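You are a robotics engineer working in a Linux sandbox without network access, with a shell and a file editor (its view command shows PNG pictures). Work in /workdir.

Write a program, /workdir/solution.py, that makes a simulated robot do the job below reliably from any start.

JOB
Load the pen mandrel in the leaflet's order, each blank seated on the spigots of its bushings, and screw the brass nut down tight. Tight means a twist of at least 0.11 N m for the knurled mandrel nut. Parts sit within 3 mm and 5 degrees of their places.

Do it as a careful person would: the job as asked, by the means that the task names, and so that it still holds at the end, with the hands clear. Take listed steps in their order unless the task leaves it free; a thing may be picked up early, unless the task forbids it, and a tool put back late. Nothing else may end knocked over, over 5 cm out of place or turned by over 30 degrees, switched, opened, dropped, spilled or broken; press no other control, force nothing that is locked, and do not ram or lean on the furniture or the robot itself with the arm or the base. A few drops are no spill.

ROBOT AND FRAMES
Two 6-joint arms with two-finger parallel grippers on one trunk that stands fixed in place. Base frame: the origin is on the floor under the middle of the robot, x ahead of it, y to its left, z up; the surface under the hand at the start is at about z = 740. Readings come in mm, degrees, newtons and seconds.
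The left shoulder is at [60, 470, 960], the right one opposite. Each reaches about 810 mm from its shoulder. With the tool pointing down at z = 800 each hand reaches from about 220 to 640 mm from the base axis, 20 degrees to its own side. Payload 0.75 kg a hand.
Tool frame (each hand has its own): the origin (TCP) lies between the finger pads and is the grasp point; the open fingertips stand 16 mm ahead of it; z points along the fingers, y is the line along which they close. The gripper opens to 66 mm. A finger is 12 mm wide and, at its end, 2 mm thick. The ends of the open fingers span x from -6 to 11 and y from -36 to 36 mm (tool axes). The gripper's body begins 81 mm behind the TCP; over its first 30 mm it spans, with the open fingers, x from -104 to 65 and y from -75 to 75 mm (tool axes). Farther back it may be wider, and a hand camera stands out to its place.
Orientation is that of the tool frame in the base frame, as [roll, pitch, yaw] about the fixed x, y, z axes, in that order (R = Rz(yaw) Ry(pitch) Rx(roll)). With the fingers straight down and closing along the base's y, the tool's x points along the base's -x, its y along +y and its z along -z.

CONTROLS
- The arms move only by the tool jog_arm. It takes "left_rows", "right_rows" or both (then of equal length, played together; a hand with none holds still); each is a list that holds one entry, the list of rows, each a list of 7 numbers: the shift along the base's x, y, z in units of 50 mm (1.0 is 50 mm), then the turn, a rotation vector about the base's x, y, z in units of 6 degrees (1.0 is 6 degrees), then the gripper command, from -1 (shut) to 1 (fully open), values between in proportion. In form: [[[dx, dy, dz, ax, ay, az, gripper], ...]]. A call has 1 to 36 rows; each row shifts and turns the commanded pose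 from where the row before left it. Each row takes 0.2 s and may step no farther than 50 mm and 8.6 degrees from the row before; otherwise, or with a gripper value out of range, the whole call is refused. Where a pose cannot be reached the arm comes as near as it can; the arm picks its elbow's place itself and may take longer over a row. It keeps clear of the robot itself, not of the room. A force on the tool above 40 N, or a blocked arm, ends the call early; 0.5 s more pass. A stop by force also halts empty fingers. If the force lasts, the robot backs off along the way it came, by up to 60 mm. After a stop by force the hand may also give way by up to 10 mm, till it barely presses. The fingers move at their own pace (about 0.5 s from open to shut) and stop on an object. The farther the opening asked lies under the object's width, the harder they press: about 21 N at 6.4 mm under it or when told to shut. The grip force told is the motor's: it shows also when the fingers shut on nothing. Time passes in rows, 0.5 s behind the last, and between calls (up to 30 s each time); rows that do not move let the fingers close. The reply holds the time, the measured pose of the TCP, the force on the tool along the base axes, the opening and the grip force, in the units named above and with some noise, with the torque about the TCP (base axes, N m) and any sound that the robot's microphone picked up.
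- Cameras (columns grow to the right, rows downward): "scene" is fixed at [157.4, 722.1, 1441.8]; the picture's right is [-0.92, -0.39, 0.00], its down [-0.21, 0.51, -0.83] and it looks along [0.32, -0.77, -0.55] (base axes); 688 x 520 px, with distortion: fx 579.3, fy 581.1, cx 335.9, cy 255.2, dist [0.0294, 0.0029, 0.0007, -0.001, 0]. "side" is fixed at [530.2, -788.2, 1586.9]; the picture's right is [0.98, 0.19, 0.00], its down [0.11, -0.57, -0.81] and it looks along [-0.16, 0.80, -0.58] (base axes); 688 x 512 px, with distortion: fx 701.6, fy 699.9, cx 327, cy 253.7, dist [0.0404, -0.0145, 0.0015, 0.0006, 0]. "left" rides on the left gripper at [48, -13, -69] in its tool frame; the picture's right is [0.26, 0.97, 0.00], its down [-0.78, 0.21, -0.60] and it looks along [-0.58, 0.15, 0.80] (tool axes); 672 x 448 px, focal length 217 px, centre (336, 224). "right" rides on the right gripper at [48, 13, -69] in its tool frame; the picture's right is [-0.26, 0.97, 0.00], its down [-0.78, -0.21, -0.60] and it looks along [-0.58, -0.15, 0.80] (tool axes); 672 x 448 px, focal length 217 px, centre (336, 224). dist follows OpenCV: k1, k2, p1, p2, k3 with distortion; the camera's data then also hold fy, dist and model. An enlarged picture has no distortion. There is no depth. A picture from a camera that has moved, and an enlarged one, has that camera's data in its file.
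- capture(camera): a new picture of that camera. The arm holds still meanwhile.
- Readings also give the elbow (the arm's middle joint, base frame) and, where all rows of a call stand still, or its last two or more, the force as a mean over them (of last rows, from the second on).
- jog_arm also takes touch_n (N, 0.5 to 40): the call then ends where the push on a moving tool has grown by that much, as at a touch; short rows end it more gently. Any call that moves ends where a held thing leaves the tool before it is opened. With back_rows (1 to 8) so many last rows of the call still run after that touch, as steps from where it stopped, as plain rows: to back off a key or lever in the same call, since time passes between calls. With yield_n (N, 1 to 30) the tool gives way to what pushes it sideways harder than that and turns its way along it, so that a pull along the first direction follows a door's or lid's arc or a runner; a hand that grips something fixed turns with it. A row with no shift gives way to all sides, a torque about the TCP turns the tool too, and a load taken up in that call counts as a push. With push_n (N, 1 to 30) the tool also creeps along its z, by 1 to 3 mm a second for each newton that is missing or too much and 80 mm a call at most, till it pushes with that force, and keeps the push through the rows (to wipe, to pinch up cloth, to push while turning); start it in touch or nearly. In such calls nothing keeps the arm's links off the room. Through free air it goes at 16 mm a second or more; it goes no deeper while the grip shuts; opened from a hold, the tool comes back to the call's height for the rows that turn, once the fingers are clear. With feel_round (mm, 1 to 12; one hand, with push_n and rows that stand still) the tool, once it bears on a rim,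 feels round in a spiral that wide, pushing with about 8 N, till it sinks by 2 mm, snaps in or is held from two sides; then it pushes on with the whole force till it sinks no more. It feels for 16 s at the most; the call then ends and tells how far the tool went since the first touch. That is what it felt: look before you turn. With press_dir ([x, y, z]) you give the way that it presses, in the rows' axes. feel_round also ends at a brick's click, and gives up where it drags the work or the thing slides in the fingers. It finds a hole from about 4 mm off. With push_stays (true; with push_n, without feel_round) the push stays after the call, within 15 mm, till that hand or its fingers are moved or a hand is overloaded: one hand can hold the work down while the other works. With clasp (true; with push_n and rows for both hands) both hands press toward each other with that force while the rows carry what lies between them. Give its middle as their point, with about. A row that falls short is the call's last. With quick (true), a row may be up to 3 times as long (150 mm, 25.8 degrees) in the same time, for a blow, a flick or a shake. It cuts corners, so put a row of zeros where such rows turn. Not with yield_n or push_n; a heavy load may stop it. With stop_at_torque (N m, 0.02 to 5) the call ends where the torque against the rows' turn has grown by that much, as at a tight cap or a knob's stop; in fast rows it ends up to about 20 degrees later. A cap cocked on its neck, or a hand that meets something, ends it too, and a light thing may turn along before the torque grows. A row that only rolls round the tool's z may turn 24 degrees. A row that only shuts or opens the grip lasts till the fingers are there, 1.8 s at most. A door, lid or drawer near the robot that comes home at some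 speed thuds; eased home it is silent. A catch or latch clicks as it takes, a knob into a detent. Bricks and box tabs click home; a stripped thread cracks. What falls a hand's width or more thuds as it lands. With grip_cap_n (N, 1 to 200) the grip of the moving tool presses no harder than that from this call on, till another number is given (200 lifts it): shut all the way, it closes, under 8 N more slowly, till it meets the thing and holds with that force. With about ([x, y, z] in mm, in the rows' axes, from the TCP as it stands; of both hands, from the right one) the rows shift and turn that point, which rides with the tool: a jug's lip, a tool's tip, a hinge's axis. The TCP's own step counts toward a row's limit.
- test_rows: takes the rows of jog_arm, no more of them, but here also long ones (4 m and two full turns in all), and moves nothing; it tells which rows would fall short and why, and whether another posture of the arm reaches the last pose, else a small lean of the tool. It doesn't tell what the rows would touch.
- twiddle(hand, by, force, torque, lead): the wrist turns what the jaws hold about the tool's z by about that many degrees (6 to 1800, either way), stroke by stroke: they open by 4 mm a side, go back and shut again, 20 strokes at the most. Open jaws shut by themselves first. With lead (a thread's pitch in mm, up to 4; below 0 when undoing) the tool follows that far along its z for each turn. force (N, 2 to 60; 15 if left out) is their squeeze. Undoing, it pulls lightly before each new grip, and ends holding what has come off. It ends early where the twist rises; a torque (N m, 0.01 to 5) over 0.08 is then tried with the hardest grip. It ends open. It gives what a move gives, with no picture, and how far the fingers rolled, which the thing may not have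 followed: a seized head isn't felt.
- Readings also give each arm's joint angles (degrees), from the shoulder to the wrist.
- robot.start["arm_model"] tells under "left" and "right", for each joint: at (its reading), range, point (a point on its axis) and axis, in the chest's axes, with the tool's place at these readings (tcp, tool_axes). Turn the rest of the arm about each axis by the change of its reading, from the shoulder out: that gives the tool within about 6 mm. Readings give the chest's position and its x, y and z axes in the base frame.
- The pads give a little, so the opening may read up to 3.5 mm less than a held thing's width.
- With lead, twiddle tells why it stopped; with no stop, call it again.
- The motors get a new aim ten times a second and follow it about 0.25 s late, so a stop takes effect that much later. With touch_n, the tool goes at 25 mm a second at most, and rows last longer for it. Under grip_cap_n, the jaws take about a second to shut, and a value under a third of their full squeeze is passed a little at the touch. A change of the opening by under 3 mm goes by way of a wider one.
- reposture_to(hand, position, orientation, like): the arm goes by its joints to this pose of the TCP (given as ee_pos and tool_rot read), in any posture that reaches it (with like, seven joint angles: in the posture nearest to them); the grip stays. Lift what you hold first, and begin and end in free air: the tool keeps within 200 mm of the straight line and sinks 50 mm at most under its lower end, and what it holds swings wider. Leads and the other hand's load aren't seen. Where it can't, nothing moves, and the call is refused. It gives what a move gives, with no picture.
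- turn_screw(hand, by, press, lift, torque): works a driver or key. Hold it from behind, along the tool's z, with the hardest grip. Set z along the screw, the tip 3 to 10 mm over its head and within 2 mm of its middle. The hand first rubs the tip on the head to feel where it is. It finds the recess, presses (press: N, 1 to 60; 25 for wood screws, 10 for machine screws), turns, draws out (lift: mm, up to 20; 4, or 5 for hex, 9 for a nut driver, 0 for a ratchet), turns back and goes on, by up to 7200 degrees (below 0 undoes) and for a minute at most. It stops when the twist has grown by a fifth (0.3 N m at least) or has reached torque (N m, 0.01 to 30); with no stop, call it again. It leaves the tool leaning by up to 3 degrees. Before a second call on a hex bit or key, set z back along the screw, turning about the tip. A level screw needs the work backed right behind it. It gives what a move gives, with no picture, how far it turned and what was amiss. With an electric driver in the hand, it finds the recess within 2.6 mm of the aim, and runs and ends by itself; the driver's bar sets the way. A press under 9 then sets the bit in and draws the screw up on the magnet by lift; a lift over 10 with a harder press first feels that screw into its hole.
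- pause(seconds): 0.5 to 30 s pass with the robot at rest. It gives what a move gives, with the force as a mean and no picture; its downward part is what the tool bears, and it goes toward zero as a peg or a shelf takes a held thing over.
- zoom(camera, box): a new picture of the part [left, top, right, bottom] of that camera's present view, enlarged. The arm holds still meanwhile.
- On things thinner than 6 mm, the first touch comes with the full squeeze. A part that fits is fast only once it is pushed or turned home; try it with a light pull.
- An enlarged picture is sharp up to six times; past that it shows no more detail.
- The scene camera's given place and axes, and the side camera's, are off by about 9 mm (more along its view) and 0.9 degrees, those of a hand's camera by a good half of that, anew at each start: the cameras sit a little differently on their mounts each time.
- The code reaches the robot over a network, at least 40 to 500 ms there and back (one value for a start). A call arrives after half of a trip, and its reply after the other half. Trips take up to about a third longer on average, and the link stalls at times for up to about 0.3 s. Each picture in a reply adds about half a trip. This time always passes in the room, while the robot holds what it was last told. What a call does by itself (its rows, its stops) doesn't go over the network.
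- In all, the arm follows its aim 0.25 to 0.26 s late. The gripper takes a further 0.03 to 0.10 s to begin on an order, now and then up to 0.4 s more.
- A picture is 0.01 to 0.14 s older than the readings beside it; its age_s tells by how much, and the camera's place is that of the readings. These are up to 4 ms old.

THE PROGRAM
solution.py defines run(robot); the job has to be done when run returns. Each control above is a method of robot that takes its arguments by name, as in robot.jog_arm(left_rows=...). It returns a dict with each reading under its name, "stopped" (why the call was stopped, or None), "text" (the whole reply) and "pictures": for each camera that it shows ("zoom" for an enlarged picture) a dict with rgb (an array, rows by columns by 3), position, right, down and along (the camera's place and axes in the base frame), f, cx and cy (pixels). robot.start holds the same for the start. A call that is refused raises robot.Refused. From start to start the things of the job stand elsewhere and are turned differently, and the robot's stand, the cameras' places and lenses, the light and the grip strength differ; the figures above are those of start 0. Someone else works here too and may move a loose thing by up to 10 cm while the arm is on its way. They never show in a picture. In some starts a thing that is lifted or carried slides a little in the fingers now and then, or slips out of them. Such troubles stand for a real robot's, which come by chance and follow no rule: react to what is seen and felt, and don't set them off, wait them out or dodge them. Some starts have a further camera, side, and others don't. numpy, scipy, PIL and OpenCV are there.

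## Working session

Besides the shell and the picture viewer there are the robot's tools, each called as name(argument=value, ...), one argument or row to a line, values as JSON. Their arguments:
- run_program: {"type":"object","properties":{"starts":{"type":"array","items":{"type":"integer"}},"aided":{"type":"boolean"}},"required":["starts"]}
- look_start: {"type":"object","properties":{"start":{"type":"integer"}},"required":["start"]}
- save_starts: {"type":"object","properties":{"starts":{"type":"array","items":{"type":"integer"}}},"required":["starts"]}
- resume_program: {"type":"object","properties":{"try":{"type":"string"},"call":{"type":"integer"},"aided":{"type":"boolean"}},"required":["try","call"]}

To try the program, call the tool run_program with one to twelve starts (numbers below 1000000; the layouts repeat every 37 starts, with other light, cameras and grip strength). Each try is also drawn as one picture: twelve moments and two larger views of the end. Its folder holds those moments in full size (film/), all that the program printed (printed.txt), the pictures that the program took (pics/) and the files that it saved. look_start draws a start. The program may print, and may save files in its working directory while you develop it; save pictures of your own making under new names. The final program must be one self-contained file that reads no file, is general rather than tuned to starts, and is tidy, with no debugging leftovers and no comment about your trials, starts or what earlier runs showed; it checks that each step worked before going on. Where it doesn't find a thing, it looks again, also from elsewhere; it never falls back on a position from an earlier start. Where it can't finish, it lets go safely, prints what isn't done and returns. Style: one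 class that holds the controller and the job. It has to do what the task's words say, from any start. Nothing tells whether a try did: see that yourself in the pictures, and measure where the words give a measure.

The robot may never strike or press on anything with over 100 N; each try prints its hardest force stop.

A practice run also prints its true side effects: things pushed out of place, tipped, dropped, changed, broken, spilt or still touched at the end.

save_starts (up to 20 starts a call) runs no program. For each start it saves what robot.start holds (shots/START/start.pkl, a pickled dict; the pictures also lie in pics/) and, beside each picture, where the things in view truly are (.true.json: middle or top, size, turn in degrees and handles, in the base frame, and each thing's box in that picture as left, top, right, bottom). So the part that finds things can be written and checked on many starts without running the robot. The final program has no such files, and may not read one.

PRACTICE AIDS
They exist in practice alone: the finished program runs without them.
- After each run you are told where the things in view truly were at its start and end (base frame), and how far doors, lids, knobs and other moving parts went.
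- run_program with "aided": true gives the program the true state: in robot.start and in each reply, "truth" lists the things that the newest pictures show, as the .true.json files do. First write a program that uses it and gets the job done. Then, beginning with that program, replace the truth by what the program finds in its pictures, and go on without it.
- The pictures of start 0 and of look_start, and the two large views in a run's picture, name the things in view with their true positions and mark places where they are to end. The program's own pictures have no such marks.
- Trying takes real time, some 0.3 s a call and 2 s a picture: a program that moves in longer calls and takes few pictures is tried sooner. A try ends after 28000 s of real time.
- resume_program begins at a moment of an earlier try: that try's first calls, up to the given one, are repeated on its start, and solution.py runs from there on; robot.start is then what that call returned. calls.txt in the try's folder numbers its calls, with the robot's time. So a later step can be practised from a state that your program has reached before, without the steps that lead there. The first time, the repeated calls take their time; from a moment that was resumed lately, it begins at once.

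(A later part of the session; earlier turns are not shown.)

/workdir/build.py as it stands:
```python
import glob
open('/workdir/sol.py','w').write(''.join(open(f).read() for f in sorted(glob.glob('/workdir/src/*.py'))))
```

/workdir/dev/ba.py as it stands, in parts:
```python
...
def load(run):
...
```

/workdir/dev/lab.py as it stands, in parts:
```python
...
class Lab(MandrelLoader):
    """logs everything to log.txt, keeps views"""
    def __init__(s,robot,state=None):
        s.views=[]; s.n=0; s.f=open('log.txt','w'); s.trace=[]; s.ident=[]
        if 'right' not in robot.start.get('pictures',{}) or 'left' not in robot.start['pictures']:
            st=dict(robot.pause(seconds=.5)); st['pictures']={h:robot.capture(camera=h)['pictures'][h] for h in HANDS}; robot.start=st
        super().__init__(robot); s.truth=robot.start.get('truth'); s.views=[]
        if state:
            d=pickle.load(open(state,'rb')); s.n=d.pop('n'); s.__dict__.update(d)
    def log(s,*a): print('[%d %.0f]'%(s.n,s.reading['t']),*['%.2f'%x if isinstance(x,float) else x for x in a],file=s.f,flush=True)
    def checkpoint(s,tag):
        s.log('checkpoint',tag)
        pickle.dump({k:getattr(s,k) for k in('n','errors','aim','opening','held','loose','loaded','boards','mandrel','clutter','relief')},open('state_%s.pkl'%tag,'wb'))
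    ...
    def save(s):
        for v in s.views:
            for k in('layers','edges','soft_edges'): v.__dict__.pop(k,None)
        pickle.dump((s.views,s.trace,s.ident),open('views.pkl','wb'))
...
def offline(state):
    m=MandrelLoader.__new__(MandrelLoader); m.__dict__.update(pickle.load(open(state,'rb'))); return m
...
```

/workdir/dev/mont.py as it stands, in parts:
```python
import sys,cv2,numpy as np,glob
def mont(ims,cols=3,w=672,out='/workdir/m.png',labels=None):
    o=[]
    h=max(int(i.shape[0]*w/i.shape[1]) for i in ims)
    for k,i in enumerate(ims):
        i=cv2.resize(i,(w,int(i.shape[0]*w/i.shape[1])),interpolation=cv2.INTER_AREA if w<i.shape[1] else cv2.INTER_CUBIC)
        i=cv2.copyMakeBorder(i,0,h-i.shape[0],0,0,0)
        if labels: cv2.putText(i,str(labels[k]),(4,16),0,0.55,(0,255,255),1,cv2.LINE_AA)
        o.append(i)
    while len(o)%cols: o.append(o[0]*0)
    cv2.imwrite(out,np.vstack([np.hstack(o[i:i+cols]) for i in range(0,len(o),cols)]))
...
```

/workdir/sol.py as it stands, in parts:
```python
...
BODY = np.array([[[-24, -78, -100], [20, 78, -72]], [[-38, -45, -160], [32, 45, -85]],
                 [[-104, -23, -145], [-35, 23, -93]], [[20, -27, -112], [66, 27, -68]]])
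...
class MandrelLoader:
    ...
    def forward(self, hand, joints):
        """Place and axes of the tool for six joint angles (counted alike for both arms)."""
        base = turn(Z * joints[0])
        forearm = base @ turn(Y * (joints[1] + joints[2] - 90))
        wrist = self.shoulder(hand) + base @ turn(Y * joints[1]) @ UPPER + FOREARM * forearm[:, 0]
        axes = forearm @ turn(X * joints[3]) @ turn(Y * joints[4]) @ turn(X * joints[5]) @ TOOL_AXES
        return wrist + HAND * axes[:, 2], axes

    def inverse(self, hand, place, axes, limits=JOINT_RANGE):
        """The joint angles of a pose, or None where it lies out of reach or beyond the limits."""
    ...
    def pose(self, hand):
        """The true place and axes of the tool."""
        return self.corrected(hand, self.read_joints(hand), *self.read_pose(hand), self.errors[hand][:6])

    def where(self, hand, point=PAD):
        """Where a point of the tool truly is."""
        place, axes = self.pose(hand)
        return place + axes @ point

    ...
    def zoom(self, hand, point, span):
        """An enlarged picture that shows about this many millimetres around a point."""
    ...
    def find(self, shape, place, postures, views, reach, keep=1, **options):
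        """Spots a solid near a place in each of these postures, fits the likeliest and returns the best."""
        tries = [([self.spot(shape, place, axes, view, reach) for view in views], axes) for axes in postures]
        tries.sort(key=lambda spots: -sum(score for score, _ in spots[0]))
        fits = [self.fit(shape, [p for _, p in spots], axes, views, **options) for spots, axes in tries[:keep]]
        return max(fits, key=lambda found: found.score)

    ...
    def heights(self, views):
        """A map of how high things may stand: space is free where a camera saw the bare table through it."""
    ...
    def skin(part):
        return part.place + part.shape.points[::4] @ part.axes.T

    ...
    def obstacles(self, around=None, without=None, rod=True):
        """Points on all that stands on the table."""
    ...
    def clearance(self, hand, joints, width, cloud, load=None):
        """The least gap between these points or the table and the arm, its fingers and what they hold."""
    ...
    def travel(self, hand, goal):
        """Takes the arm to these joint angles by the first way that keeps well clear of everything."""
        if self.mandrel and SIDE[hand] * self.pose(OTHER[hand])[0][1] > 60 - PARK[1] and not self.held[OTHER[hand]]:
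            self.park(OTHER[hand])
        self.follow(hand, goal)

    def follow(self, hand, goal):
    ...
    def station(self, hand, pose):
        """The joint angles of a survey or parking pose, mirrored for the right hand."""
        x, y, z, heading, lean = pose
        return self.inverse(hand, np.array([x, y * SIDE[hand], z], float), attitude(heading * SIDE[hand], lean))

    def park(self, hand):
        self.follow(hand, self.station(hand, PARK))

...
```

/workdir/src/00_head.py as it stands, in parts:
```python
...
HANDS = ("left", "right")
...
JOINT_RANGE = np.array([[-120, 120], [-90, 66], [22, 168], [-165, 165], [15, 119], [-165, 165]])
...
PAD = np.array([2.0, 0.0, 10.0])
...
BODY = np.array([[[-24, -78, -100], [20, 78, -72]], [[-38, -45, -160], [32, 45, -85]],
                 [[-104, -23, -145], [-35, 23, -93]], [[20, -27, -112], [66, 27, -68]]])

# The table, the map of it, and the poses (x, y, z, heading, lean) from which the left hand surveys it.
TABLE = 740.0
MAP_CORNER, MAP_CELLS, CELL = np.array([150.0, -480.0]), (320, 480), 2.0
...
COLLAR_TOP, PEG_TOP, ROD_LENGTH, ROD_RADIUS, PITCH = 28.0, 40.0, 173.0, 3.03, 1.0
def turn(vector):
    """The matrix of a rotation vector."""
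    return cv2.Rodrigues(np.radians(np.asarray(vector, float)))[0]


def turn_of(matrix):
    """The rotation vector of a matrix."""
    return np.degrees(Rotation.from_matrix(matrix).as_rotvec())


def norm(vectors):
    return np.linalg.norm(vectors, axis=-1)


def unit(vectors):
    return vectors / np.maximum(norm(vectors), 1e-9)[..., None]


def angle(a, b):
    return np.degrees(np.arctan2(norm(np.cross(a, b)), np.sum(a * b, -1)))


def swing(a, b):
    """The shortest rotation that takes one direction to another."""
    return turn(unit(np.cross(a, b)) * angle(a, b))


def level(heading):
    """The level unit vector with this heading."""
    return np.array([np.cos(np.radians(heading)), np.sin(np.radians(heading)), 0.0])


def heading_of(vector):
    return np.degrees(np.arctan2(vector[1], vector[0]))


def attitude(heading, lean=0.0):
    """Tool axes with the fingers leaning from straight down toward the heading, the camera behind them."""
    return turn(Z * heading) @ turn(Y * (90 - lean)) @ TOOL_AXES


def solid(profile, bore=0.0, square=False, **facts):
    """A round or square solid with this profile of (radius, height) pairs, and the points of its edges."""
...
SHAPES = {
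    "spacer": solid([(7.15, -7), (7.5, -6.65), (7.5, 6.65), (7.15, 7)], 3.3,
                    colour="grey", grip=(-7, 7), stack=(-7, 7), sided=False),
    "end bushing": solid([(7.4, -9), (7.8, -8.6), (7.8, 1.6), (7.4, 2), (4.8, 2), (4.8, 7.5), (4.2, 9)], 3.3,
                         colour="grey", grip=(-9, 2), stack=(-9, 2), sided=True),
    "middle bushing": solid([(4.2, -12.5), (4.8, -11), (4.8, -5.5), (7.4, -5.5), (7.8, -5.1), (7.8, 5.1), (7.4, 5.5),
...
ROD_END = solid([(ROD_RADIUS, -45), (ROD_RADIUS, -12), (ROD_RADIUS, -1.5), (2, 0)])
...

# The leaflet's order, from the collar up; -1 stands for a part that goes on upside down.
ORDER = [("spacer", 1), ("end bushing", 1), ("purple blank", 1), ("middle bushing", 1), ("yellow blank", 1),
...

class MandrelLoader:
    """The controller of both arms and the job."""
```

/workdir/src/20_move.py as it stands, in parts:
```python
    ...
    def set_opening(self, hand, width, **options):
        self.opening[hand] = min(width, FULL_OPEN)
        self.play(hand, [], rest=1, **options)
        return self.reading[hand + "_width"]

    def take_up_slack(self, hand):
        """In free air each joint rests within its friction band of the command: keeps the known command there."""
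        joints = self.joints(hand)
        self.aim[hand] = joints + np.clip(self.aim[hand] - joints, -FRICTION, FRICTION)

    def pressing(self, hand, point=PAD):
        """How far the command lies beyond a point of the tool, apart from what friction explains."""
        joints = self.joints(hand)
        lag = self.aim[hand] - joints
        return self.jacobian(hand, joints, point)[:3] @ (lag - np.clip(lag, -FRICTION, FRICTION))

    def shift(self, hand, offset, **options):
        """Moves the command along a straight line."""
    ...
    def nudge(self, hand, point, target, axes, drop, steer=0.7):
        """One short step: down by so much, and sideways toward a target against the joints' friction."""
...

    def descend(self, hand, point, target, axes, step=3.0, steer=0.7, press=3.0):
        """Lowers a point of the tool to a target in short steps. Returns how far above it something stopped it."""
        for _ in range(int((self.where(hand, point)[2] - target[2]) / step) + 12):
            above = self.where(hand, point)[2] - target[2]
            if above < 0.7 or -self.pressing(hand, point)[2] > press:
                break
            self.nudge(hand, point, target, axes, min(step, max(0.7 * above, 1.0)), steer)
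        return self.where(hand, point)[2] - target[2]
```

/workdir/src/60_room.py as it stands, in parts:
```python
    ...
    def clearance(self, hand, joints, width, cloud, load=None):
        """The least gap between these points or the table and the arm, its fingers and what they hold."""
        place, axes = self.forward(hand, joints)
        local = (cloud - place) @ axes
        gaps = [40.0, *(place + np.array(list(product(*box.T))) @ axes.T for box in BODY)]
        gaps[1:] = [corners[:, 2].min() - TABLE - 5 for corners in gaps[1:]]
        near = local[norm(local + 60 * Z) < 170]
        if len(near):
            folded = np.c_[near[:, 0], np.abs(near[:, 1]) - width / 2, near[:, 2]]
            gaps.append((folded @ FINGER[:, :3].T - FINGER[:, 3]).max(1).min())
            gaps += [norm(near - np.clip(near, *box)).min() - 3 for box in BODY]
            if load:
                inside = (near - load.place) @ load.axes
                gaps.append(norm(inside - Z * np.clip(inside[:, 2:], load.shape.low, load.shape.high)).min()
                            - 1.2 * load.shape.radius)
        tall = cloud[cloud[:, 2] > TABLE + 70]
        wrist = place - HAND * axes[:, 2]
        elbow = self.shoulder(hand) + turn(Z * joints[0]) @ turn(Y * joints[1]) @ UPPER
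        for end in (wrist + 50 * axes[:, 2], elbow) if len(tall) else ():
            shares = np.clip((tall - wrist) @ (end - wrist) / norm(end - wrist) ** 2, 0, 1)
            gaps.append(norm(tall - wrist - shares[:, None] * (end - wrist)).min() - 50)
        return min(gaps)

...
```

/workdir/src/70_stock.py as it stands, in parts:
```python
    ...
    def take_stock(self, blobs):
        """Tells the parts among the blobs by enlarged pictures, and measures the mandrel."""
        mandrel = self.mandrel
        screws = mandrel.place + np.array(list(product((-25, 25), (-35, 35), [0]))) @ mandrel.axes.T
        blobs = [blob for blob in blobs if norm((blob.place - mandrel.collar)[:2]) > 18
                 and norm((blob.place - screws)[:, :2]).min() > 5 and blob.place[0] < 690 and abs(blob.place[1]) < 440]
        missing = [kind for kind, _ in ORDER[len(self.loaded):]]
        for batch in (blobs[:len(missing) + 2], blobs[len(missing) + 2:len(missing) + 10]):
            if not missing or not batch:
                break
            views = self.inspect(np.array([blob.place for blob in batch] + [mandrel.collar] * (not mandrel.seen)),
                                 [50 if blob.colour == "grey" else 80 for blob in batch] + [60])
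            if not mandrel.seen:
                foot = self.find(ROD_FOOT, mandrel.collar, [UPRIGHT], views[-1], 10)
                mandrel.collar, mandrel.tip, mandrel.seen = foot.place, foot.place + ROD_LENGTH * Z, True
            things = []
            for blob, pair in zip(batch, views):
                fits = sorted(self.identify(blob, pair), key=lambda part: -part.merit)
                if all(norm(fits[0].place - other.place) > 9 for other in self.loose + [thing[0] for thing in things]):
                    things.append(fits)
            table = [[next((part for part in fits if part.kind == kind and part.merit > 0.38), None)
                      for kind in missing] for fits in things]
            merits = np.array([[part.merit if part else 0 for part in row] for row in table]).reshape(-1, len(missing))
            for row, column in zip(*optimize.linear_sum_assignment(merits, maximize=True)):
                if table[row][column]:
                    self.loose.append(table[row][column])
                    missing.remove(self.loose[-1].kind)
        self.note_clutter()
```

```bash
cd /workdir; python3 - <<'E'
s=open('src/20_move.py').read()
i=s.index('    def descend(')
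s=s[:i]+'''    def glide(self, hand, point, target, axes, step=3.0, steer=0.7, press=3.5):
        """Takes a point of the tool up or down to a target in short steps. Returns how far short it was stopped."""
        way = np.sign(self.where(hand, point)[2] - target[2])
        for _ in range(int(abs(self.where(hand, point)[2] - target[2]) / step) + 12):
            short = way * (self.where(hand, point)[2] - target[2])
            if short < 0.7 or -way * self.pressing(hand, point)[2] > press:
                break
            self.nudge(hand, point, target, axes, way * min(step, max(0.7 * short, 1.0)), steer)
        return way * (self.where(hand, point)[2] - target[2])

'''
open('src/20_move.py','w').write(s)
s=open('src/00_head.py').read()
i=s.index("# The leaflet's order"); j=s.index('class MandrelLoader')
s=s[:i]+'''UPTURNED_BUSHING = solid(SHAPES["end bushing"].profile[::-1] * [1, -1], 3.3, grip=(-2, 9), stack=(-2, 9), sided=True)

# The leaflet's order from the collar up, each part shaped as it stands there.
ORDER = [(kind, SHAPES[kind]) for kind in ("spacer", "end bushing", "purple blank", "middle bushing", "yellow blank")]
ORDER += [("end bushing", UPTURNED_BUSHING)] + [(kind, SHAPES[kind]) for kind in ("spacer", "washer", "nut")]
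LEANS = (-80, -70, -60, -52, -30, -15, 0, 8, 15, 22, 30, 35, 40, 52, 60, 70, 80)
APPROACH, HOVER = 50.0, 42.0


'''+s[j:]
open('src/00_head.py','w').write(s)
E
cat > src/75_plan.py <<'E'
    # ---------------------------------------------------------------- planning

    def seat(self):
        """Where the middle of the next part belongs."""
        below = sum(np.ptp(shape.stack) for _, shape in ORDER[:len(self.loaded)])
        return self.on_rod(self.mandrel.tip[2] - ROD_LENGTH + below - ORDER[len(self.loaded)][1].stack[0])

    def on_rod(self, height):
        return np.r_[self.mandrel.tip[:2], height]

    @staticmethod
    def strain(joints):
        """How near these joint angles come to their limits, a stretched arm or a straight wrist."""
        room = np.minimum(joints - JOINT_RANGE[:, 0], JOINT_RANGE[:, 1] - joints)
        return np.sum(np.maximum(1 - room / [20, 10, 25, 60, 25, 50], 0) ** 2)

    @staticmethod
    def upright(part):
        """The part with a tilt of a few degrees, which is the fit's own error, taken out."""
        axis = part.axes[:, 2]
        for rest in (Z, -Z, unit(axis * [1, 1, 0])):
            if angle(axis, rest) < 6 and rest.any():
                part.axes = swing(axis, rest) @ part.axes
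        return part

    def grasp(self, part, heading, lean):
        """The tool's pose round a part, with heading and lean counted as if the part stood upright."""
        shape, axis = part.shape, part.axes[:, 2]
        frame = part.axes if shape.square else turn(Z * heading_of(axis) * (abs(axis[2]) < 0.999)) @ turn(
            Y * angle(axis, Z))
        axes = frame @ attitude(heading, lean)
        place = part.place + axis * max(np.mean(shape.grip), shape.grip[1] - 10) - axes @ PAD
        tips = place + np.array(list(product((-3, 7.5), (-shape.radius - 4, shape.radius + 4), [16]))) @ axes.T
        floor = self.skin(part)[:, 2].min() + (2 if shape.high > 5 else -3)
        return place + Z * max(floor - tips[:, 2].min(), 0), axes

    def grasps(self, part, shape):
        """The ways to take a part that is to stand in this shape, within reach of either hand."""
        flips = [UPRIGHT, turn(X * 180)]
        if shape.sided:
            flips = flips[shape is not part.shape:][:1]
        for flip, heading, lean in product(flips, range(0, 360, 90 if shape.square else 15), LEANS):
            meant = Record(kind=part.kind, shape=shape, place=part.place, axes=part.axes @ flip)
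            place, axes = self.grasp(meant, heading, lean)
            slant = angle(axes[:, 2], -Z)
            if slant > 41 or abs(axes[2, 1]) > 0.2:
                continue
            held = Record(kind=part.kind, shape=shape, place=(part.place - place) @ axes, axes=axes.T @ meant.axes)
            for hand in HANDS:
                path = [self.inverse(hand, place + Z * height, axes) for height in (0, APPROACH / 2, APPROACH)]
                if all(joints is not None for joints in path) and np.ptp(path, axis=0).max() < 60:
                    yield Record(hand=hand, heading=heading, lean=lean, part=meant, source=part, held=held, path=path,
                                 cost=max(map(self.strain, path)) + 0.02 * max(slant - 35, 0))

    def crowding(self, hand, path, width, cloud):
        """A cost for the least gap along a path: none from 10 mm on, endless when the hand would touch."""
        gap = min(self.clearance(hand, joints, width, cloud) for joints in path)
        return np.inf if gap < 2 else 4 * max(1 - gap / 10, 0) ** 2

    def stances(self, hand, held, heights):
        """The ways to hold a part upright over the rod, with its middle at each of these heights."""
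        base = swing(held.axes[:, 2], Z)
        base = turn(Z * (heading_of(self.mandrel.axes[:, 0]) - heading_of(base @ held.axes[:, 0]))) @ base
        for heading in range(0, 360, 10):
            axes = turn(Z * heading) @ base
            path = [self.inverse(hand, self.on_rod(height) - axes @ held.place, axes) for height in heights]
            if all(joints is not None for joints in path) and np.ptp(path, axis=0).max() < 90:
                yield Record(axes=axes, path=path, cost=max(map(self.strain, path)) + 0.05 * abs(path[0][3]) / 45
                             + 1.5 * (held.shape.square and heading % 90 > 0))

    def stance(self, hand, held):
        """The best way to put a held part on the rod, and how far down the hand can go with it; or None."""
        shape, seat = held.shape, self.seat()
        entry = self.mandrel.tip[2] - shape.low
        options = sorted(self.stances(hand, held, [entry + HOVER, entry, seat[2]]), key=lambda option: option.cost)[:4]
        cloud = self.obstacles(seat)
        for option in options:
            option.depth = entry
            for height in [*np.arange(entry - 6, seat[2] + 2, -6), seat[2] + 2, seat[2]]:
                joints = self.inverse(hand, self.on_rod(height) - option.axes @ held.place, option.axes)
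                if joints is None or min(self.clearance(hand, joints, 2 * shape.radius + more, cloud)
                                         for more in (0, 16)) < 3:
                    break
                option.depth = height
            fall = option.depth - seat[2]
            option.cost += fall / 60 + 6 * (shape.square and fall > 3) if option.depth < entry - 5 else np.inf
            if held.kind == "nut":
                option.cost += angle(option.axes[:, 2], -Z) / 6
        return min((option for option in options if option.cost < np.inf), key=lambda o: o.cost, default=None)

    def plan(self, parts, shape):
        """The best grasp of one of these parts with which the same hand can load it; or None."""
        best, stances = None, {}
        for part in parts:
            cloud = self.obstacles(part.place, without=part)
            for option in sorted(self.grasps(part, shape), key=lambda option: option.cost):
                key = option.hand, option.lean
                if key not in stances:
                    stances[key] = self.stance(option.hand, option.held)
                option.cost += stances[key].cost if stances[key] else np.inf
                if option.cost < (best.cost if best else np.inf):
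                    option.cost += self.crowding(option.hand, option.path, 2 * shape.radius + 16, cloud)
                if option.cost < (best.cost if best else np.inf):
                    best = option
        return best

E
cat > src/80_handle.py <<'E'
    # ---------------------------------------------------------------- picking and loading

    def look_at(self, hand, part):
        return self.zoom(hand, part.place, 2.4 * max(part.shape.radius, part.shape.high) + 14)

    def refit(self, part, views, reach):
        """Updates a resting part's pose from close views."""
        found = self.find(part.shape, part.place, [part.axes], views, reach, tilt=3, shift=4, prior=part.place)
        if found.score < 0.35:
            self.loose = []
            raise RuntimeError(f"the {part.kind} is no longer where it was seen")
        part.place, part.axes = found.place, found.axes
        return self.upright(part)

    def pick(self, option):
        """Takes a part with the planned grasp, closing in on it by sight."""
        hand, part = option.hand, option.part
        width = 2 * part.shape.radius
        self.opening[hand] = width + 16
        self.travel(hand, option.path[-1])
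        views = []
        for height in (18, 0):
            views.append(self.look_at(hand, part))
            self.refit(part, views, 10)
            place, axes = self.grasp(part, option.heading, option.lean)
            if self.glide(hand, PAD, place + axes @ PAD + height * Z, axes, step=4 if height else 3) > 3:
                raise RuntimeError(f"the fingers met something on their way down to the {part.kind}")
        place, axes = self.pose(hand)
        held = Record(kind=part.kind, shape=part.shape, place=(part.place - place) @ axes, axes=axes.T @ part.axes)
        self.set_opening(hand, 0)
        self.held[hand] = held
        self.loose.remove(option.source)
        self.check_grip(hand)
        self.glide(hand, PAD, self.where(hand) + 24 * Z, axes, step=4, press=8)
        self.shift(hand, (APPROACH - 24) * Z)

    def check_grip(self, hand):
        held = self.held[hand]
        if not -4 < self.reading[hand + "_width"] - 2 * held.shape.radius < 2:
            raise RuntimeError(f"the {held.kind} is not properly in the fingers")

    def look_in_hand(self, hand):
        """Measures how the held part sits in the fingers."""
        self.check_grip(hand)
        held, (place, axes) = self.held[hand], self.pose(hand)
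        part = Record(shape=held.shape, place=place + axes @ held.place, axes=axes @ held.axes)
        view = self.look_at(hand, part)
        postures = [turn(axes[:, 1] * tilt) @ part.axes for tilt in (0, -10, 10)]
        found = self.find(held.shape, part.place, postures, [view], 6, tilt=4, shift=3, prior=part.place)
        if found.score < 0.3:
            raise RuntimeError(f"the {held.kind} cannot be made out in the fingers")
        held.place, held.axes = (found.place - place) @ axes, axes.T @ found.axes
        return found

    def line_up(self, hand):
        """Holds the part upright just over the rod's tip, and measures both from there."""
        held, mandrel = self.held[hand], self.mandrel
        for _ in range(3):
            stance = self.stance(hand, held)
            if not stance:
                raise RuntimeError(f"the {held.kind} cannot be put on the rod as it is held")
            self.travel(hand, stance.path[0])
            if angle(self.look_in_hand(hand).axes[:, 2], Z) < 5:
                break
        views = [self.zoom(hand, mandrel.tip - 6 * Z, 30)]
        mandrel.tip = self.find(ROD_END, mandrel.tip, [UPRIGHT], views, 8, shift=2, prior=mandrel.tip).place
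        ray = unit(views[0].place - mandrel.tip - HOVER * Z * 0.7)
        gap = np.clip(5 + (held.shape.radius + 3) * ray[2] / norm(ray[:2]), 7, HOVER - 12)
        self.glide(hand, self.mouth(held), mandrel.tip + gap * Z, self.plumb(hand), step=4)
        views.append(self.zoom(hand, mandrel.tip - 6 * Z, 30))
        tip = self.find(ROD_END, mandrel.tip, [UPRIGHT], views, 5, shift=3, prior=mandrel.tip)
        if tip.score < 0.25:
            raise RuntimeError("the rod's tip cannot be made out")
        mandrel.tip = tip.place
        self.look_in_hand(hand)
        return stance

    @staticmethod
    def mouth(held):
        """The lower mouth of a held part's bore, in the tool's frame."""
        return held.place + held.shape.low * held.axes[:, 2]

    def plumb(self, hand):
        """The tool's axes, turned just so far that the held part stands upright."""
        axes = self.pose(hand)[1]
        return swing(axes @ self.held[hand].axes[:, 2], Z) @ axes

    def feel_down(self, hand, target, spread):
        """Lowers the held part's mouth to a target; where it lands on a rim, slides it round until it sinks in."""
        mouth, axes, landed = self.mouth(self.held[hand]), self.plumb(hand), 0
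        for _ in range(70):
            short, pressed = self.where(hand, mouth)[2] - target[2], -self.pressing(hand, mouth)[2]
            if short < 1:
                return True
            landed += pressed > 1.5 or landed > 0
            turns = np.sqrt(max(landed - 2, 0) / 14)
            aside = spread * turns * level(360 * 1.6 * turns)
            self.nudge(hand, mouth, target + aside, axes, np.clip(3 - pressed, -1, 2))
        return False

    def thread_on(self, hand):
        """Slides the held part down the rod, lets go of it and checks that it sits in its place."""
        stance, held = self.line_up(hand), self.held[hand]
        shape, mouth, seat = held.shape, self.mouth(held), self.seat()
        if not self.feel_down(hand, self.mandrel.tip - 6 * Z, 1.5):
            raise RuntimeError(f"the {held.kind} does not go onto the rod")
        fall = max(stance.depth - seat[2], 0)
        end = seat + (shape.low + fall) * Z
        self.glide(hand, mouth, end + 10 * Z, self.plumb(hand), step=9, steer=0.5 if shape.square else 0.15, press=8)
        self.feel_down(hand, end + 1.5 * Z, 1.5)
        self.set_opening(hand, 2 * shape.radius + 16)
        self.held[hand] = None
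        part = Record(kind=held.kind, shape=shape, place=seat, axes=self.pose(hand)[1] @ held.axes)
        found = self.find(shape, seat, [part.axes], [self.look_at(hand, part)], 9, tilt=3, shift=(1, 1, 8), prior=seat)
        self.glide(hand, PAD, self.on_rod(self.mandrel.tip[2] + 25), self.pose(hand)[1], step=14, steer=0.4, press=10)
        self.take_up_slack(hand)
        if found.score < 0.3 or found.place[2] > seat[2] + 3:
            raise RuntimeError(f"the {held.kind} is not in its seat")
        self.loaded.append(part)

E
python3 build.py
cat >> dev/lab.py <<'E'
def _find(s,shape,place,postures,views,reach,**o):
    r=MandrelLoader.find(s,shape,place,postures,views,reach,**o)
    if 'prior' in o:
        s.fits=getattr(s,'fits',[])+[(r,views,place,postures,reach,o)]; h=views[0].hand; p,R=s.pose(h)
        s.log('  fit',sys._getframe(1).f_code.co_name,len(views),'sc',float(r.score),'sz%.1f'%(100*r.size),'d',r.place-place,'tilt%.1f'%min(angle(r.axes[:,2],Z),angle(r.axes[:,2],-Z)),'tool',(r.place-p)@R)
    return r
def _glide(s,h,point,target,axes,**o):
    n=s.n; r=MandrelLoader.glide(s,h,point,target,axes,**o); s.log('  glide',s.n-n,'err',s.where(h,point)-target,'press',s.pressing(h,point)); return r
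def _feel(s,h,target,spread):
    n=s.n; s.path=[]; r=MandrelLoader.feel_down(s,h,target,spread); m=s.mouth(s.held[h]); s.log('  feel',r,s.n-n,'err',s.where(h,m)-target,'press',s.pressing(h,m),'F',s.reading[h+'_ft_force']); return r
def _nudge(s,h,point,target,axes,drop,steer=.7):
    MandrelLoader.nudge(s,h,point,target,axes,drop,steer); s.trace[-1].update(err=s.where(h,point)-target,press=s.pressing(h,point),drop=drop,hand=h)
def _save(s,old=Lab.save):
    old(s); pickle.dump(getattr(s,'fits',[]),open('fits.pkl','wb'))
Lab.find,Lab.glide,Lab.feel_down,Lab.nudge,Lab.save=_find,_glide,_feel,_nudge,_save
E
cat > dev/t14.py <<'E'
from lab import *
for d in sys.argv[1:]:
    m=offline(f'/workdir/runs/{d}/state_survey.pkl')
    for p in m.loose: p.shape=SHAPES[p.kind]; m.upright(p)
    for kind,shape in ORDER:
        t=time.time(); o=m.plan([p for p in m.loose if p.kind==kind],shape)
        if o:
            st=m.stance(o.hand,o.held); print(kind,o.hand,o.heading,o.lean,'%.2f'%o.cost,o.path[0].round(),'fall %.0f'%(st.depth-m.seat()[2]),st.path[1].round(),'%.1fs'%(time.time()-t)); m.loose.remove(o.source)
        else: print(kind,None)
        m.loaded.append(Record(shape=shape,place=m.seat(),axes=UPRIGHT))
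E
cd dev; python3 t14.py 018_start12 018_start4 2>&1| cut -c1-170 | head -30
```

```text
spacer left 0 -30 1.42 [-25.  27. 128. -15.  54. -13.] fall 83 [ -35.   18.   90.  -31.   62. -102.] 2.4s
Traceback (most recent call last):
  File "/workdir/dev/t14.py", line 8, in <module>
    st=m.stance(o.hand,o.held); print(kind,o.hand,o.heading,o.lean,'%.2f'%o.cost,o.path[0].round(),'fall %.0f'%(st.depth-m.seat()[2]),st.path[1].round(),'%.1fs'%(time.tim
                                                                                                                                                                          
ValueError: The truth value of an array with more than one element is ambiguous. Use a.any() or a.all()
```

```bash
cd /workdir; sed -i 's/self.loose.remove(option.source)/self.loose = [other for other in self.loose if other is not option.source]/' src/80_handle.py; sed -i 's/m.loose.remove(o.source)/m.loose=[p for p in m.loose if p is not o.source]/' dev/t14.py
python3 - <<'E'
s=open('src/75_plan.py').read()
s=s.replace("cost=max(map(self.strain, path)) + 0.02 * max(slant - 35, 0))","cost=max(map(self.strain, path)) + 0.02 * max(slant - 35, 0) + 0.7 * (lean < 0))")
open('src/75_plan.py','w').write(s)
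E
python3 build.py; cd dev; python3 t14.py 018_start12 018_start4 2>&1| cut -c1-170 | head -30; grep -rh "robot body\|would meet" /workdir/runs/*/printed.txt | cut -c1-400 | head -3
```

```text
spacer left 60 30 1.61 [ -60.   21.  141.   40.   42. -157.] fall 53 [-35.  18.  90. -31.  62.  77.] 2.6s
end bushing left 270 35 0.68 [ -2.  34. 113. -53.  46. 130.] fall 33 [-33.  18.  92. -37.  61.  83.] 1.6s
purple blank left 0 30 0.63 [ -60.   63.   41.   29.   86. -112.] fall 0 [-36.  14.  90. -28.  61.  64.] 1.8s
middle bushing left 0 30 0.15 [-67.  41.  94.  44.  41. -99.] fall 7 [-36.  15.  93. -29.  56.  67.] 1.9s
yellow blank left 0 8 0.01 [ -49.   25.  114.   12.   43. -104.] fall 0 [-44.  23.  73.  -6.  79.  47.] 1.3s
end bushing left 315 15 0.11 [-56.  55.  57.   4.  54. -13.] fall 6 [-46.  17.  87.   0.  61.  -1.] 1.1s
spacer left 270 15 1.16 [-60.  61.  49.  -9.  58.  34.] fall 2 [-46.  17.  87.  -1.  61.   5.] 1.1s
washer left 0 35 0.05 [ -75.   50.   73.   42.   55. -100.] fall 0 [-36.  12. 102. -34.  45.  64.] 0.7s
nut right 345 35 6.37 [ 59.  42.  95. -51.  45. 112.] fall 2 [59. 47. 41.  4. 57. -7.] 0.5s
spacer left 0 35 0.82 [ -78.   52.   71.   42.   57. -103.] fall 47 [-59.  39.  56.  25.  59. -47.] 2.0s
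end bushing None
purple blank right 0 30 0.03 [ 24.  49.  70.  32.  44. -69.] fall 0 [ 41.  33.  60.  24.  69. -54.] 1.2s
middle bushing None
yellow blank right 270 30 0.03 [ 51.  27. 117. -50.  40. 118.] fall 0 [ 41.  33.  61.  24.  67. -54.] 0.8s
end bushing right 120 15 0.18 [ 33.  43.  80.  18.  57. -97.] fall 6 [49. 38. 51.  0. 75. -1.] 1.4s
spacer None
washer right 150 15 0.54 [  39.   35.   97.   17.   55. -122.] fall 10 [49. 38. 53.  0. 74. -1.] 0.7s
nut right 300 15 2.58 [ 45.  27. 119. -23.  41. 123.] fall 0 [50. 39. 52. -3. 75. 10.] 0.4s
   [127 jog_arm] ["left hand out of reach, approached as far as the arm can: row 2 (row 2: the arm would meet the robot's body; short by 4.0 mm and 0.0 degrees)"]
```

```bash
cd /workdir; python3 - <<'E'
s=open('dev/lab.py').read()
s=s.replace("s.__dict__.update(d)\n","s.__dict__.update(d)\n            for p in s.loose: p.shape=SHAPES[p.kind]; s.upright(p)\n",1)
open('dev/lab.py','w').write(s)
s=open('src/70_stock.py').read()
s=s.replace("self.loose.append(table[row][column])","self.loose.append(self.upright(table[row][column]))")
open('src/70_stock.py','w').write(s)
E
python3 build.py; cat > solution.py <<'E'
import sys; sys.path.insert(0,'/workdir/dev')
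from lab import *
def run(robot):
    m=Lab(robot,'/workdir/runs/018_start12/state_survey.pkl')
    try:
        for kind,shape in ORDER[:3]:
            o=m.plan([p for p in m.loose if p.kind==kind],shape); m.log('PLAN',kind,o.hand,o.heading,o.lean)
            m.pick(o); m.checkpoint('held%d'%len(m.loaded)); m.thread_on(o.hand); m.checkpoint('on%d'%len(m.loaded))
    except RuntimeError as e: m.log('TROUBLE',e)
    finally: m.save()
E
```

```text
(no output)
```

resume_program(
  try="018_start12",
  call=77,
)

```text
start 12: the program ran to its end; ended at 160 s after 8 calls; force stops 0; side effects: none; picture: runs/019_start12/film.png
truly, at the start (base frame, mm): black spacer middle [237.0, 337.0, 747.0], turned 49.0 degrees; end bushing middle [440.0, 340.0, 749.0], turned 84.0 degrees; purple pen blank middle [420.0, 39.0, 766.0], turned -43.0 degrees; middle bushing middle [344.0, 54.0, 752.0], turned -23.0 degrees; yellow pen blank middle [328.0, 208.0, 762.0], turned 137.0 degrees; end bushing middle [407.0, -30.0, 767.0], turned -90.0 degrees; black spacer middle [346.0, -78.0, 747.0], turned -5.0 degrees; nylon washer middle [311.0, -30.0, 768.0], turned -90.0 degrees; knurled mandrel nut middle [403.0, -112.0, 748.0], turned -109.0 degrees; maple peg middle [273.0, -203.0, 784.0], turned -90.0 degrees; maple peg middle [328.0, -203.0, 784.0], turned -90.0 degrees; maple peg middle [383.0, -203.0, 784.0], turned -90.0 degrees; right peg board middle [383.0, -30.0, 760.0], turned -90.0 degrees; left peg board middle [383.0, 270.0, 760.0], turned -90.0 degrees; maple peg middle [273.0, -257.0, 784.0], turned -90.0 degrees; maple peg middle [328.0, -257.0, 784.0], turned -90.0 degrees
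truly, at the end (base frame, mm): black spacer middle [237.0, 337.0, 747.0], turned 49.0 degrees; end bushing middle [440.0, 340.0, 749.0], turned 84.0 degrees; purple pen blank middle [420.0, 39.0, 766.0], turned -43.0 degrees; middle bushing middle [344.0, 54.0, 752.0], turned -23.0 degrees; yellow pen blank middle [328.0, 208.0, 762.0], turned 137.0 degrees; end bushing middle [407.0, -30.0, 767.0], turned -90.0 degrees; black spacer middle [346.0, -78.0, 747.0], turned -5.0 degrees; nylon washer middle [311.0, -30.0, 768.0], turned -90.0 degrees; knurled mandrel nut middle [403.0, -112.0, 748.0], turned -109.0 degrees; left peg board middle [383.0, 270.0, 760.0], turned -90.0 degrees; star knob middle [383.0, 485.0, 753.0], turned -90.0 degrees; amber pressure plate middle [263.0, 540.0, 745.0], turned -90.0 degrees; star knob middle [463.0, 485.0, 753.0], turned -90.0 degrees; mug tree post middle [363.0, -580.0, 862.0], turned -90.0 degrees; mug tree foot middle [348.0, -400.0, 751.0], turned -90.0 degrees; maple peg middle [273.0, -257.0, 784.0], turned -90.0 degrees
```

```bash
cd /workdir; cat runs/019_start12/log.txt | cut -c1-170 | head -70
```

```text
[77 148] PLAN spacer left 60 30
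[79 157]   fit refit 1 sc 0.92 sz0.2 d [-0.5 -0.8  0.4] tilt0.3 tool [36.1  1.7 60.4]
[82 160] jog_arm ["left hand out of reach, approached as far as the arm can: row 1 (row 1: the arm would meet the robot's body; short by 4.0 mm and 0.0 degrees)"]
[82 160] TROUBLE the left arm stopped: out of reach
```

```bash
cd /workdir; cat > solution.py <<'E'
import sys; sys.path.insert(0,'/workdir/dev')
from lab import *
def run(robot):
    m=Lab(robot); rng=np.random.default_rng(1); out=[]
    m.park('right'); h='left'; m.follow(h,m.station(h,(330,330,950,-20,0)))
    t=m.reading['t']
    while len(out)<420:
        p=np.array([rng.uniform(150,330),rng.uniform(-50,480),rng.choice([752,752,780,830])]); R=attitude(rng.uniform(-180,180),rng.uniform(-30,40))
        q=m.inverse(h,p,R)
        if q is None: continue
        P=[m.forward(h,x) for x in np.linspace(m.aim[h],q,9)]
        rows=[[*map(float,(b[0]-a[0])/50),*map(float,turn_of(b[1]@a[1].T)/6),1.] for a,b in zip(P,P[1:])]
        try: r=robot.test_rows(left_rows=[rows]); out.append((q,r['text']))
        except robot.Refused as e: out.append((q,'REF '+str(e)))
    pickle.dump(out,open('probe.pkl','wb')); m.log(list(r.keys()),robot.pause(seconds=.5)['t']-t)
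E
```

```text
(no output)
```

run_program(
  starts=[12],
)

```text
start 12: the program ran to its end; ended at 68 s after 423 calls; force stops 0; side effects: none; picture: runs/020_start12/film.png
truly, at the start (base frame, mm): black spacer middle [237.0, 337.0, 747.0], turned 49.0 degrees; end bushing middle [440.0, 340.0, 749.0], turned 84.0 degrees; purple pen blank middle [420.0, 39.0, 766.0], turned -43.0 degrees; middle bushing middle [344.0, 54.0, 752.0], turned -23.0 degrees; yellow pen blank middle [328.0, 208.0, 762.0], turned 137.0 degrees; end bushing middle [407.0, -30.0, 767.0], turned -90.0 degrees; black spacer middle [346.0, -78.0, 747.0], turned -5.0 degrees; nylon washer middle [311.0, -30.0, 768.0], turned -90.0 degrees; knurled mandrel nut middle [403.0, -112.0, 748.0], turned -109.0 degrees; maple peg middle [273.0, -203.0, 784.0], turned -90.0 degrees; maple peg middle [328.0, -203.0, 784.0], turned -90.0 degrees; maple peg middle [383.0, -203.0, 784.0], turned -90.0 degrees; right peg board middle [383.0, -30.0, 760.0], turned -90.0 degrees; left peg board middle [383.0, 270.0, 760.0], turned -90.0 degrees; maple peg middle [273.0, -257.0, 784.0], turned -90.0 degrees; maple peg middle [328.0, -257.0, 784.0], turned -90.0 degrees
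truly, at the end (base frame, mm): black spacer middle [237.0, 337.0, 747.0], turned 49.0 degrees; end bushing middle [440.0, 340.0, 749.0], turned 84.0 degrees; purple pen blank middle [420.0, 39.0, 766.0], turned -43.0 degrees; middle bushing middle [344.0, 54.0, 752.0], turned -23.0 degrees; yellow pen blank middle [328.0, 208.0, 762.0], turned 137.0 degrees; end bushing middle [407.0, -30.0, 767.0], turned -90.0 degrees; black spacer middle [346.0, -78.0, 747.0], turned -5.0 degrees; nylon washer middle [311.0, -30.0, 768.0], turned -90.0 degrees; knurled mandrel nut middle [403.0, -112.0, 748.0], turned -109.0 degrees; left peg board middle [383.0, 270.0, 760.0], turned -90.0 degrees; star knob middle [383.0, 485.0, 753.0], turned -90.0 degrees; star knob middle [463.0, 485.0, 753.0], turned -90.0 degrees; mug tree post middle [363.0, -580.0, 862.0], turned -90.0 degrees; amber pressure plate middle [263.0, 540.0, 745.0], turned -90.0 degrees; mug tree foot middle [348.0, -400.0, 751.0], turned -90.0 degrees; maple peg middle [273.0, -257.0, 784.0], turned -90.0 degrees
```

```bash
cd /workdir; cat runs/020_start12/log.txt | cut -c1-200|head -5; cat > dev/t15.py <<'E'
from lab import *
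import re,collections
O=pickle.load(open('/workdir/runs/020_start12/probe.pkl','rb'))
C=collections.Counter(re.sub(r'[-\d.]+','#',t)[:330] for q,t in O)
for k,n in C.most_common(5): print(n,k)
E
cd dev; python3 t15.py | cut -c1-400
```

```text
[2 8] ['stopped', 'text', 'left hand would fall short', 'pictures'] 60.50
257 every row is in reach
62 left hand would fall short: row #, # (row #: the arm would meet the robot's body; short by # mm and # degrees; no clear posture reaches the last pose from here)
55 left hand would fall short: row # (row #: the arm would meet the robot's body; short by # mm and # degrees; no clear posture reaches the last pose from here; it does with the tool turned by [#, #, #] degrees about the base axes)
31 left hand would fall short: row # (row #: the arm would meet the robot's body; short by # mm and # degrees; no clear posture reaches the last pose from here)
9 left hand would fall short: row #, #, # (row #: the arm would meet the robot's body; short by # mm and # degrees; no clear posture reaches the last pose from here)
```

```bash
cd /workdir; cat > dev/t15.py <<'E'
from lab import *
import matplotlib; matplotlib.use('Agg'); import matplotlib.pyplot as plt
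O=pickle.load(open('/workdir/runs/020_start12/probe.pkl','rb')); m=MandrelLoader.__new__(MandrelLoader)
bad=np.array(['body' in t for q,t in O]); F=[m.forward('left',q) for q,t in O]; Q=np.array([q for q,t in O])
corn=np.vstack([list(product(*b.T)) for b in BODY]+[[[0,0,-200],[0,33,16],[0,-33,16]]])
C=np.array([p+corn@R.T for p,R in F]); W=np.array([p-200*R[:,2] for p,R in F]); P=np.array([p for p,R in F])
N=np.array([c[c[:,0].argmin()] for c in C])
f,a=plt.subplots(1,4,figsize=(18,5)); col=np.where(bad,'r','g')
a[0].scatter(P[:,0],P[:,1],c=col,s=9); a[1].scatter(W[:,0],W[:,1],c=col,s=9); a[2].scatter(N[:,0],N[:,1],c=col,s=9); a[3].scatter(N[:,0],N[:,2],c=col,s=9)
plt.tight_layout(); plt.savefig('/workdir/m.png',dpi=80)
E
cd dev; python3 t15.py 2>&1| cut -c1-300|tail -3
```

```text
    import matplotlib; matplotlib.use('Agg'); import matplotlib.pyplot as plt
    ^^^^^^^^^^^^^^^^^
ModuleNotFoundError: No module named 'matplotlib'
```

View /workdir/m.png

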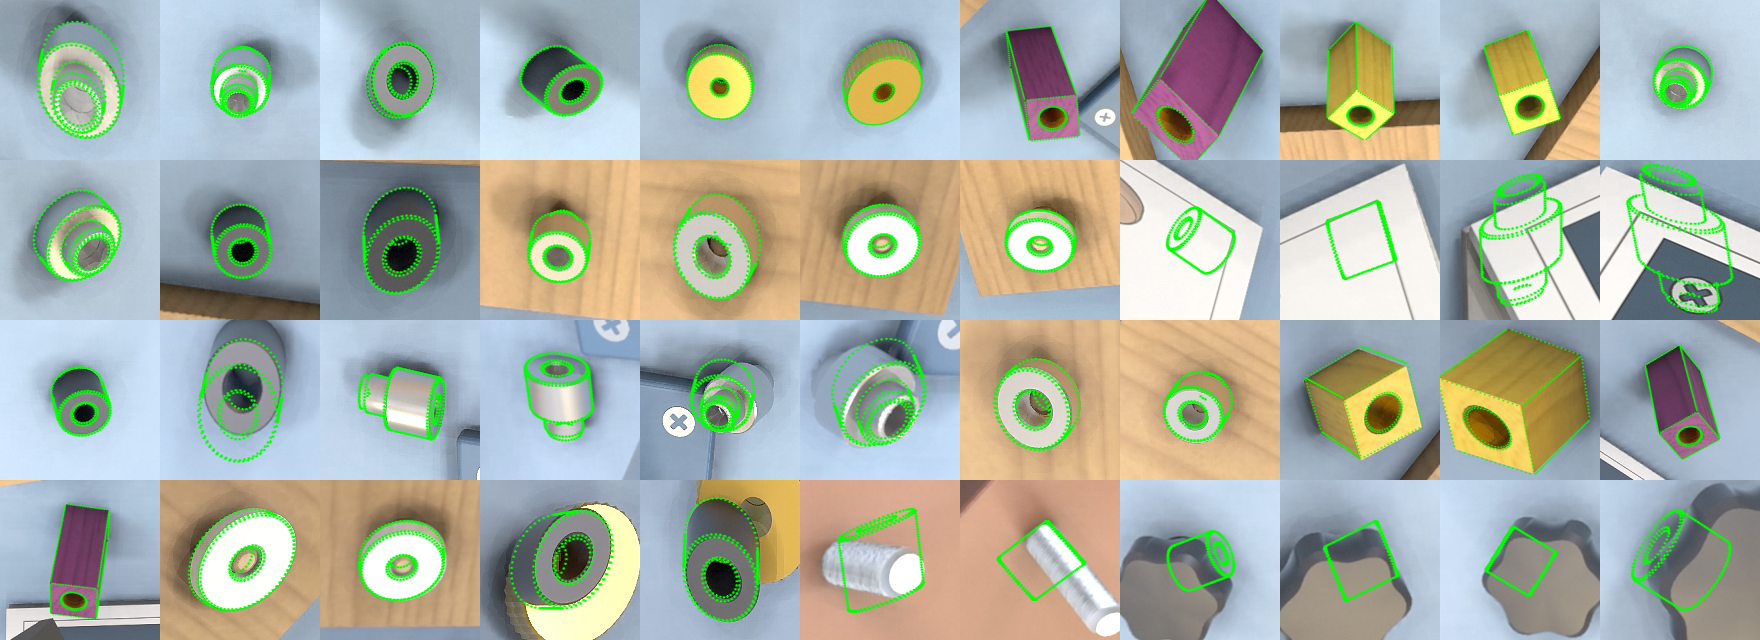

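```bash
cd /workdir; cat > dev/sc.py <<'E'
import cv2,numpy as np
def scat(x,y,c,title='',S=400,line=False):
    im=np.full((S,S,3),255,np.uint8); x0,x1,y0,y1=np.min(x),np.max(x),np.min(y),np.max(y)
    f=lambda a,b:(int(30+(a-x0)/(x1-x0+1e-9)*(S-45)),int(S-25-(b-y0)/(y1-y0+1e-9)*(S-45)))
    for t in np.linspace(0,1,6):
        a,b=x0+t*(x1-x0),y0+t*(y1-y0); cv2.line(im,f(a,y0),f(a,y1),(220,)*3); cv2.line(im,f(x0,b),f(x1,b),(220,)*3)
        cv2.putText(im,'%.3g'%a,(f(a,y0)[0]-12,S-6),0,.38,0); cv2.putText(im,'%.3g'%b,(0,f(x0,b)[1]),0,.38,0)
    for a,b,k in zip(x,y,c): cv2.circle(im,f(a,b),2,[(0,160,0),(0,0,255),(255,0,0),(0,0,0),(200,0,200),(0,160,220)][int(k)],-1)
    cv2.putText(im,title,(60,12),0,.45,0); return im
E
cat > dev/t15.py <<'E'
from lab import *
from sc import scat
O=pickle.load(open('/workdir/runs/020_start12/probe.pkl','rb')); m=MandrelLoader.__new__(MandrelLoader)
bad=np.array(['body' in t for q,t in O]); F=[m.forward('left',q) for q,t in O]; Q=np.array([q for q,t in O])
corn=np.vstack([list(product(*b.T)) for b in BODY]+[[[0,0,-200],[0,33,16],[0,-33,16]]])
C=np.array([p+corn@R.T for p,R in F]); W=np.array([p-200*R[:,2] for p,R in F]); P=np.array([p for p,R in F])
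N=np.array([c[c[:,0].argmin()] for c in C])
cv2.imwrite('/workdir/m.png',np.hstack([scat(P[:,0],P[:,1],bad,'tcp xy'),scat(W[:,0],W[:,1],bad,'wrist xy'),scat(N[:,0],N[:,1],bad,'nearest xy'),scat(N[:,0],N[:,2],bad,'nearest xz')]))
E
cd dev; python3 t15.py 2>&1| cut -c1-300|tail -3
```

```text
(no output)
```

View /workdir/m.png

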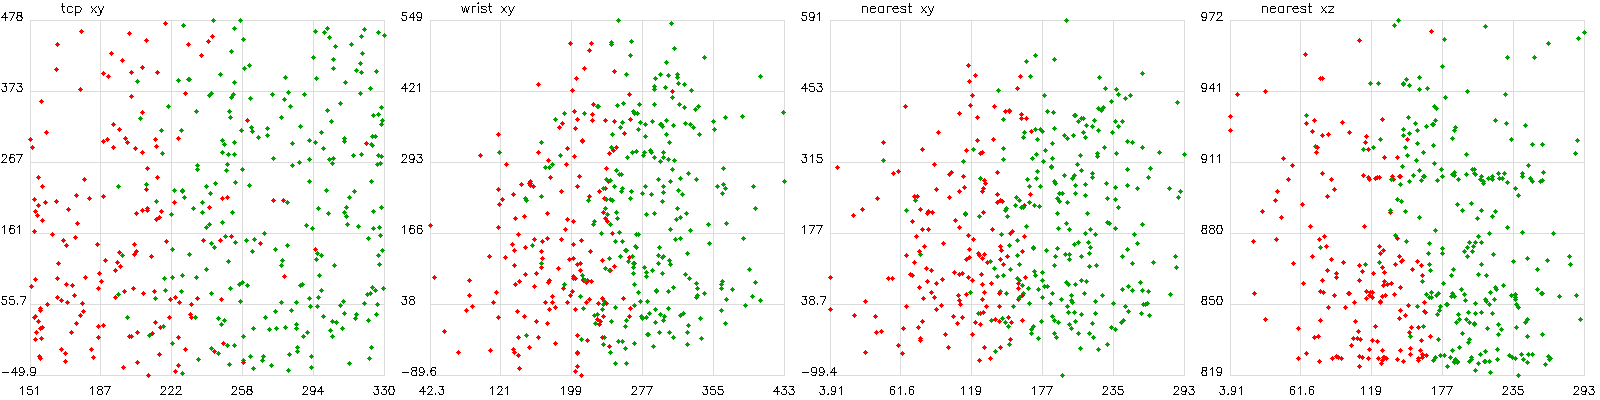

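```bash
cd /workdir; python3 - <<'E'
s=open('src/60_room.py').read()
s=s.replace("""        gaps = [40.0, *(place + np.array(list(product(*box.T))) @ axes.T for box in BODY)]
        gaps[1:] = [corners[:, 2].min() - TABLE - 5 for corners in gaps[1:]]
""","""        corners = place + CORNERS @ axes.T
        gaps = [40.0, corners[:, 2].min() - TABLE - 5, norm(np.maximum(corners - STAND, 0)[:, ::2]).min()]
""")
open('src/60_room.py','w').write(s)
s=open('src/00_head.py').read()
s=s.replace("""[[20, -27, -112], [66, 27, -68]]])
""","""[[20, -27, -112], [66, 27, -68]]])
CORNERS = np.array([corner for box in BODY for corner in product(*box.T)])
STAND = np.array([167.0, 0.0, 985.0])  # the hands stay ahead of this x or above this z
""")
open('src/00_head.py','w').write(s)
E
python3 build.py; cat >> dev/t15.py <<'E'
g=np.array([norm(np.maximum(p+CORNERS@R.T-STAND,0)[:,::2]).min() for p,R in F]); print((bad&(g>2)).sum(),(~bad&(g<2)).sum()); print(Q[bad&(g>2)],g[bad&(g>2)])
E
cd dev; python3 t15.py | head; cd ..; cat > solution.py <<'E'
import sys; sys.path.insert(0,'/workdir/dev')
from lab import *
def run(robot):
    m=Lab(robot,'/workdir/runs/018_start12/state_survey.pkl')
    try:
        for kind,shape in ORDER[:3]:
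            o=m.plan([p for p in m.loose if p.kind==kind],shape); m.log('PLAN',kind,o.hand,o.heading,o.lean)
            m.pick(o); m.checkpoint('held%d'%len(m.loaded)); m.thread_on(o.hand); m.checkpoint('on%d'%len(m.loaded))
    except RuntimeError as e: m.log('TROUBLE',e)
    finally: m.save()
E
```

```text
0 62
[] []
```

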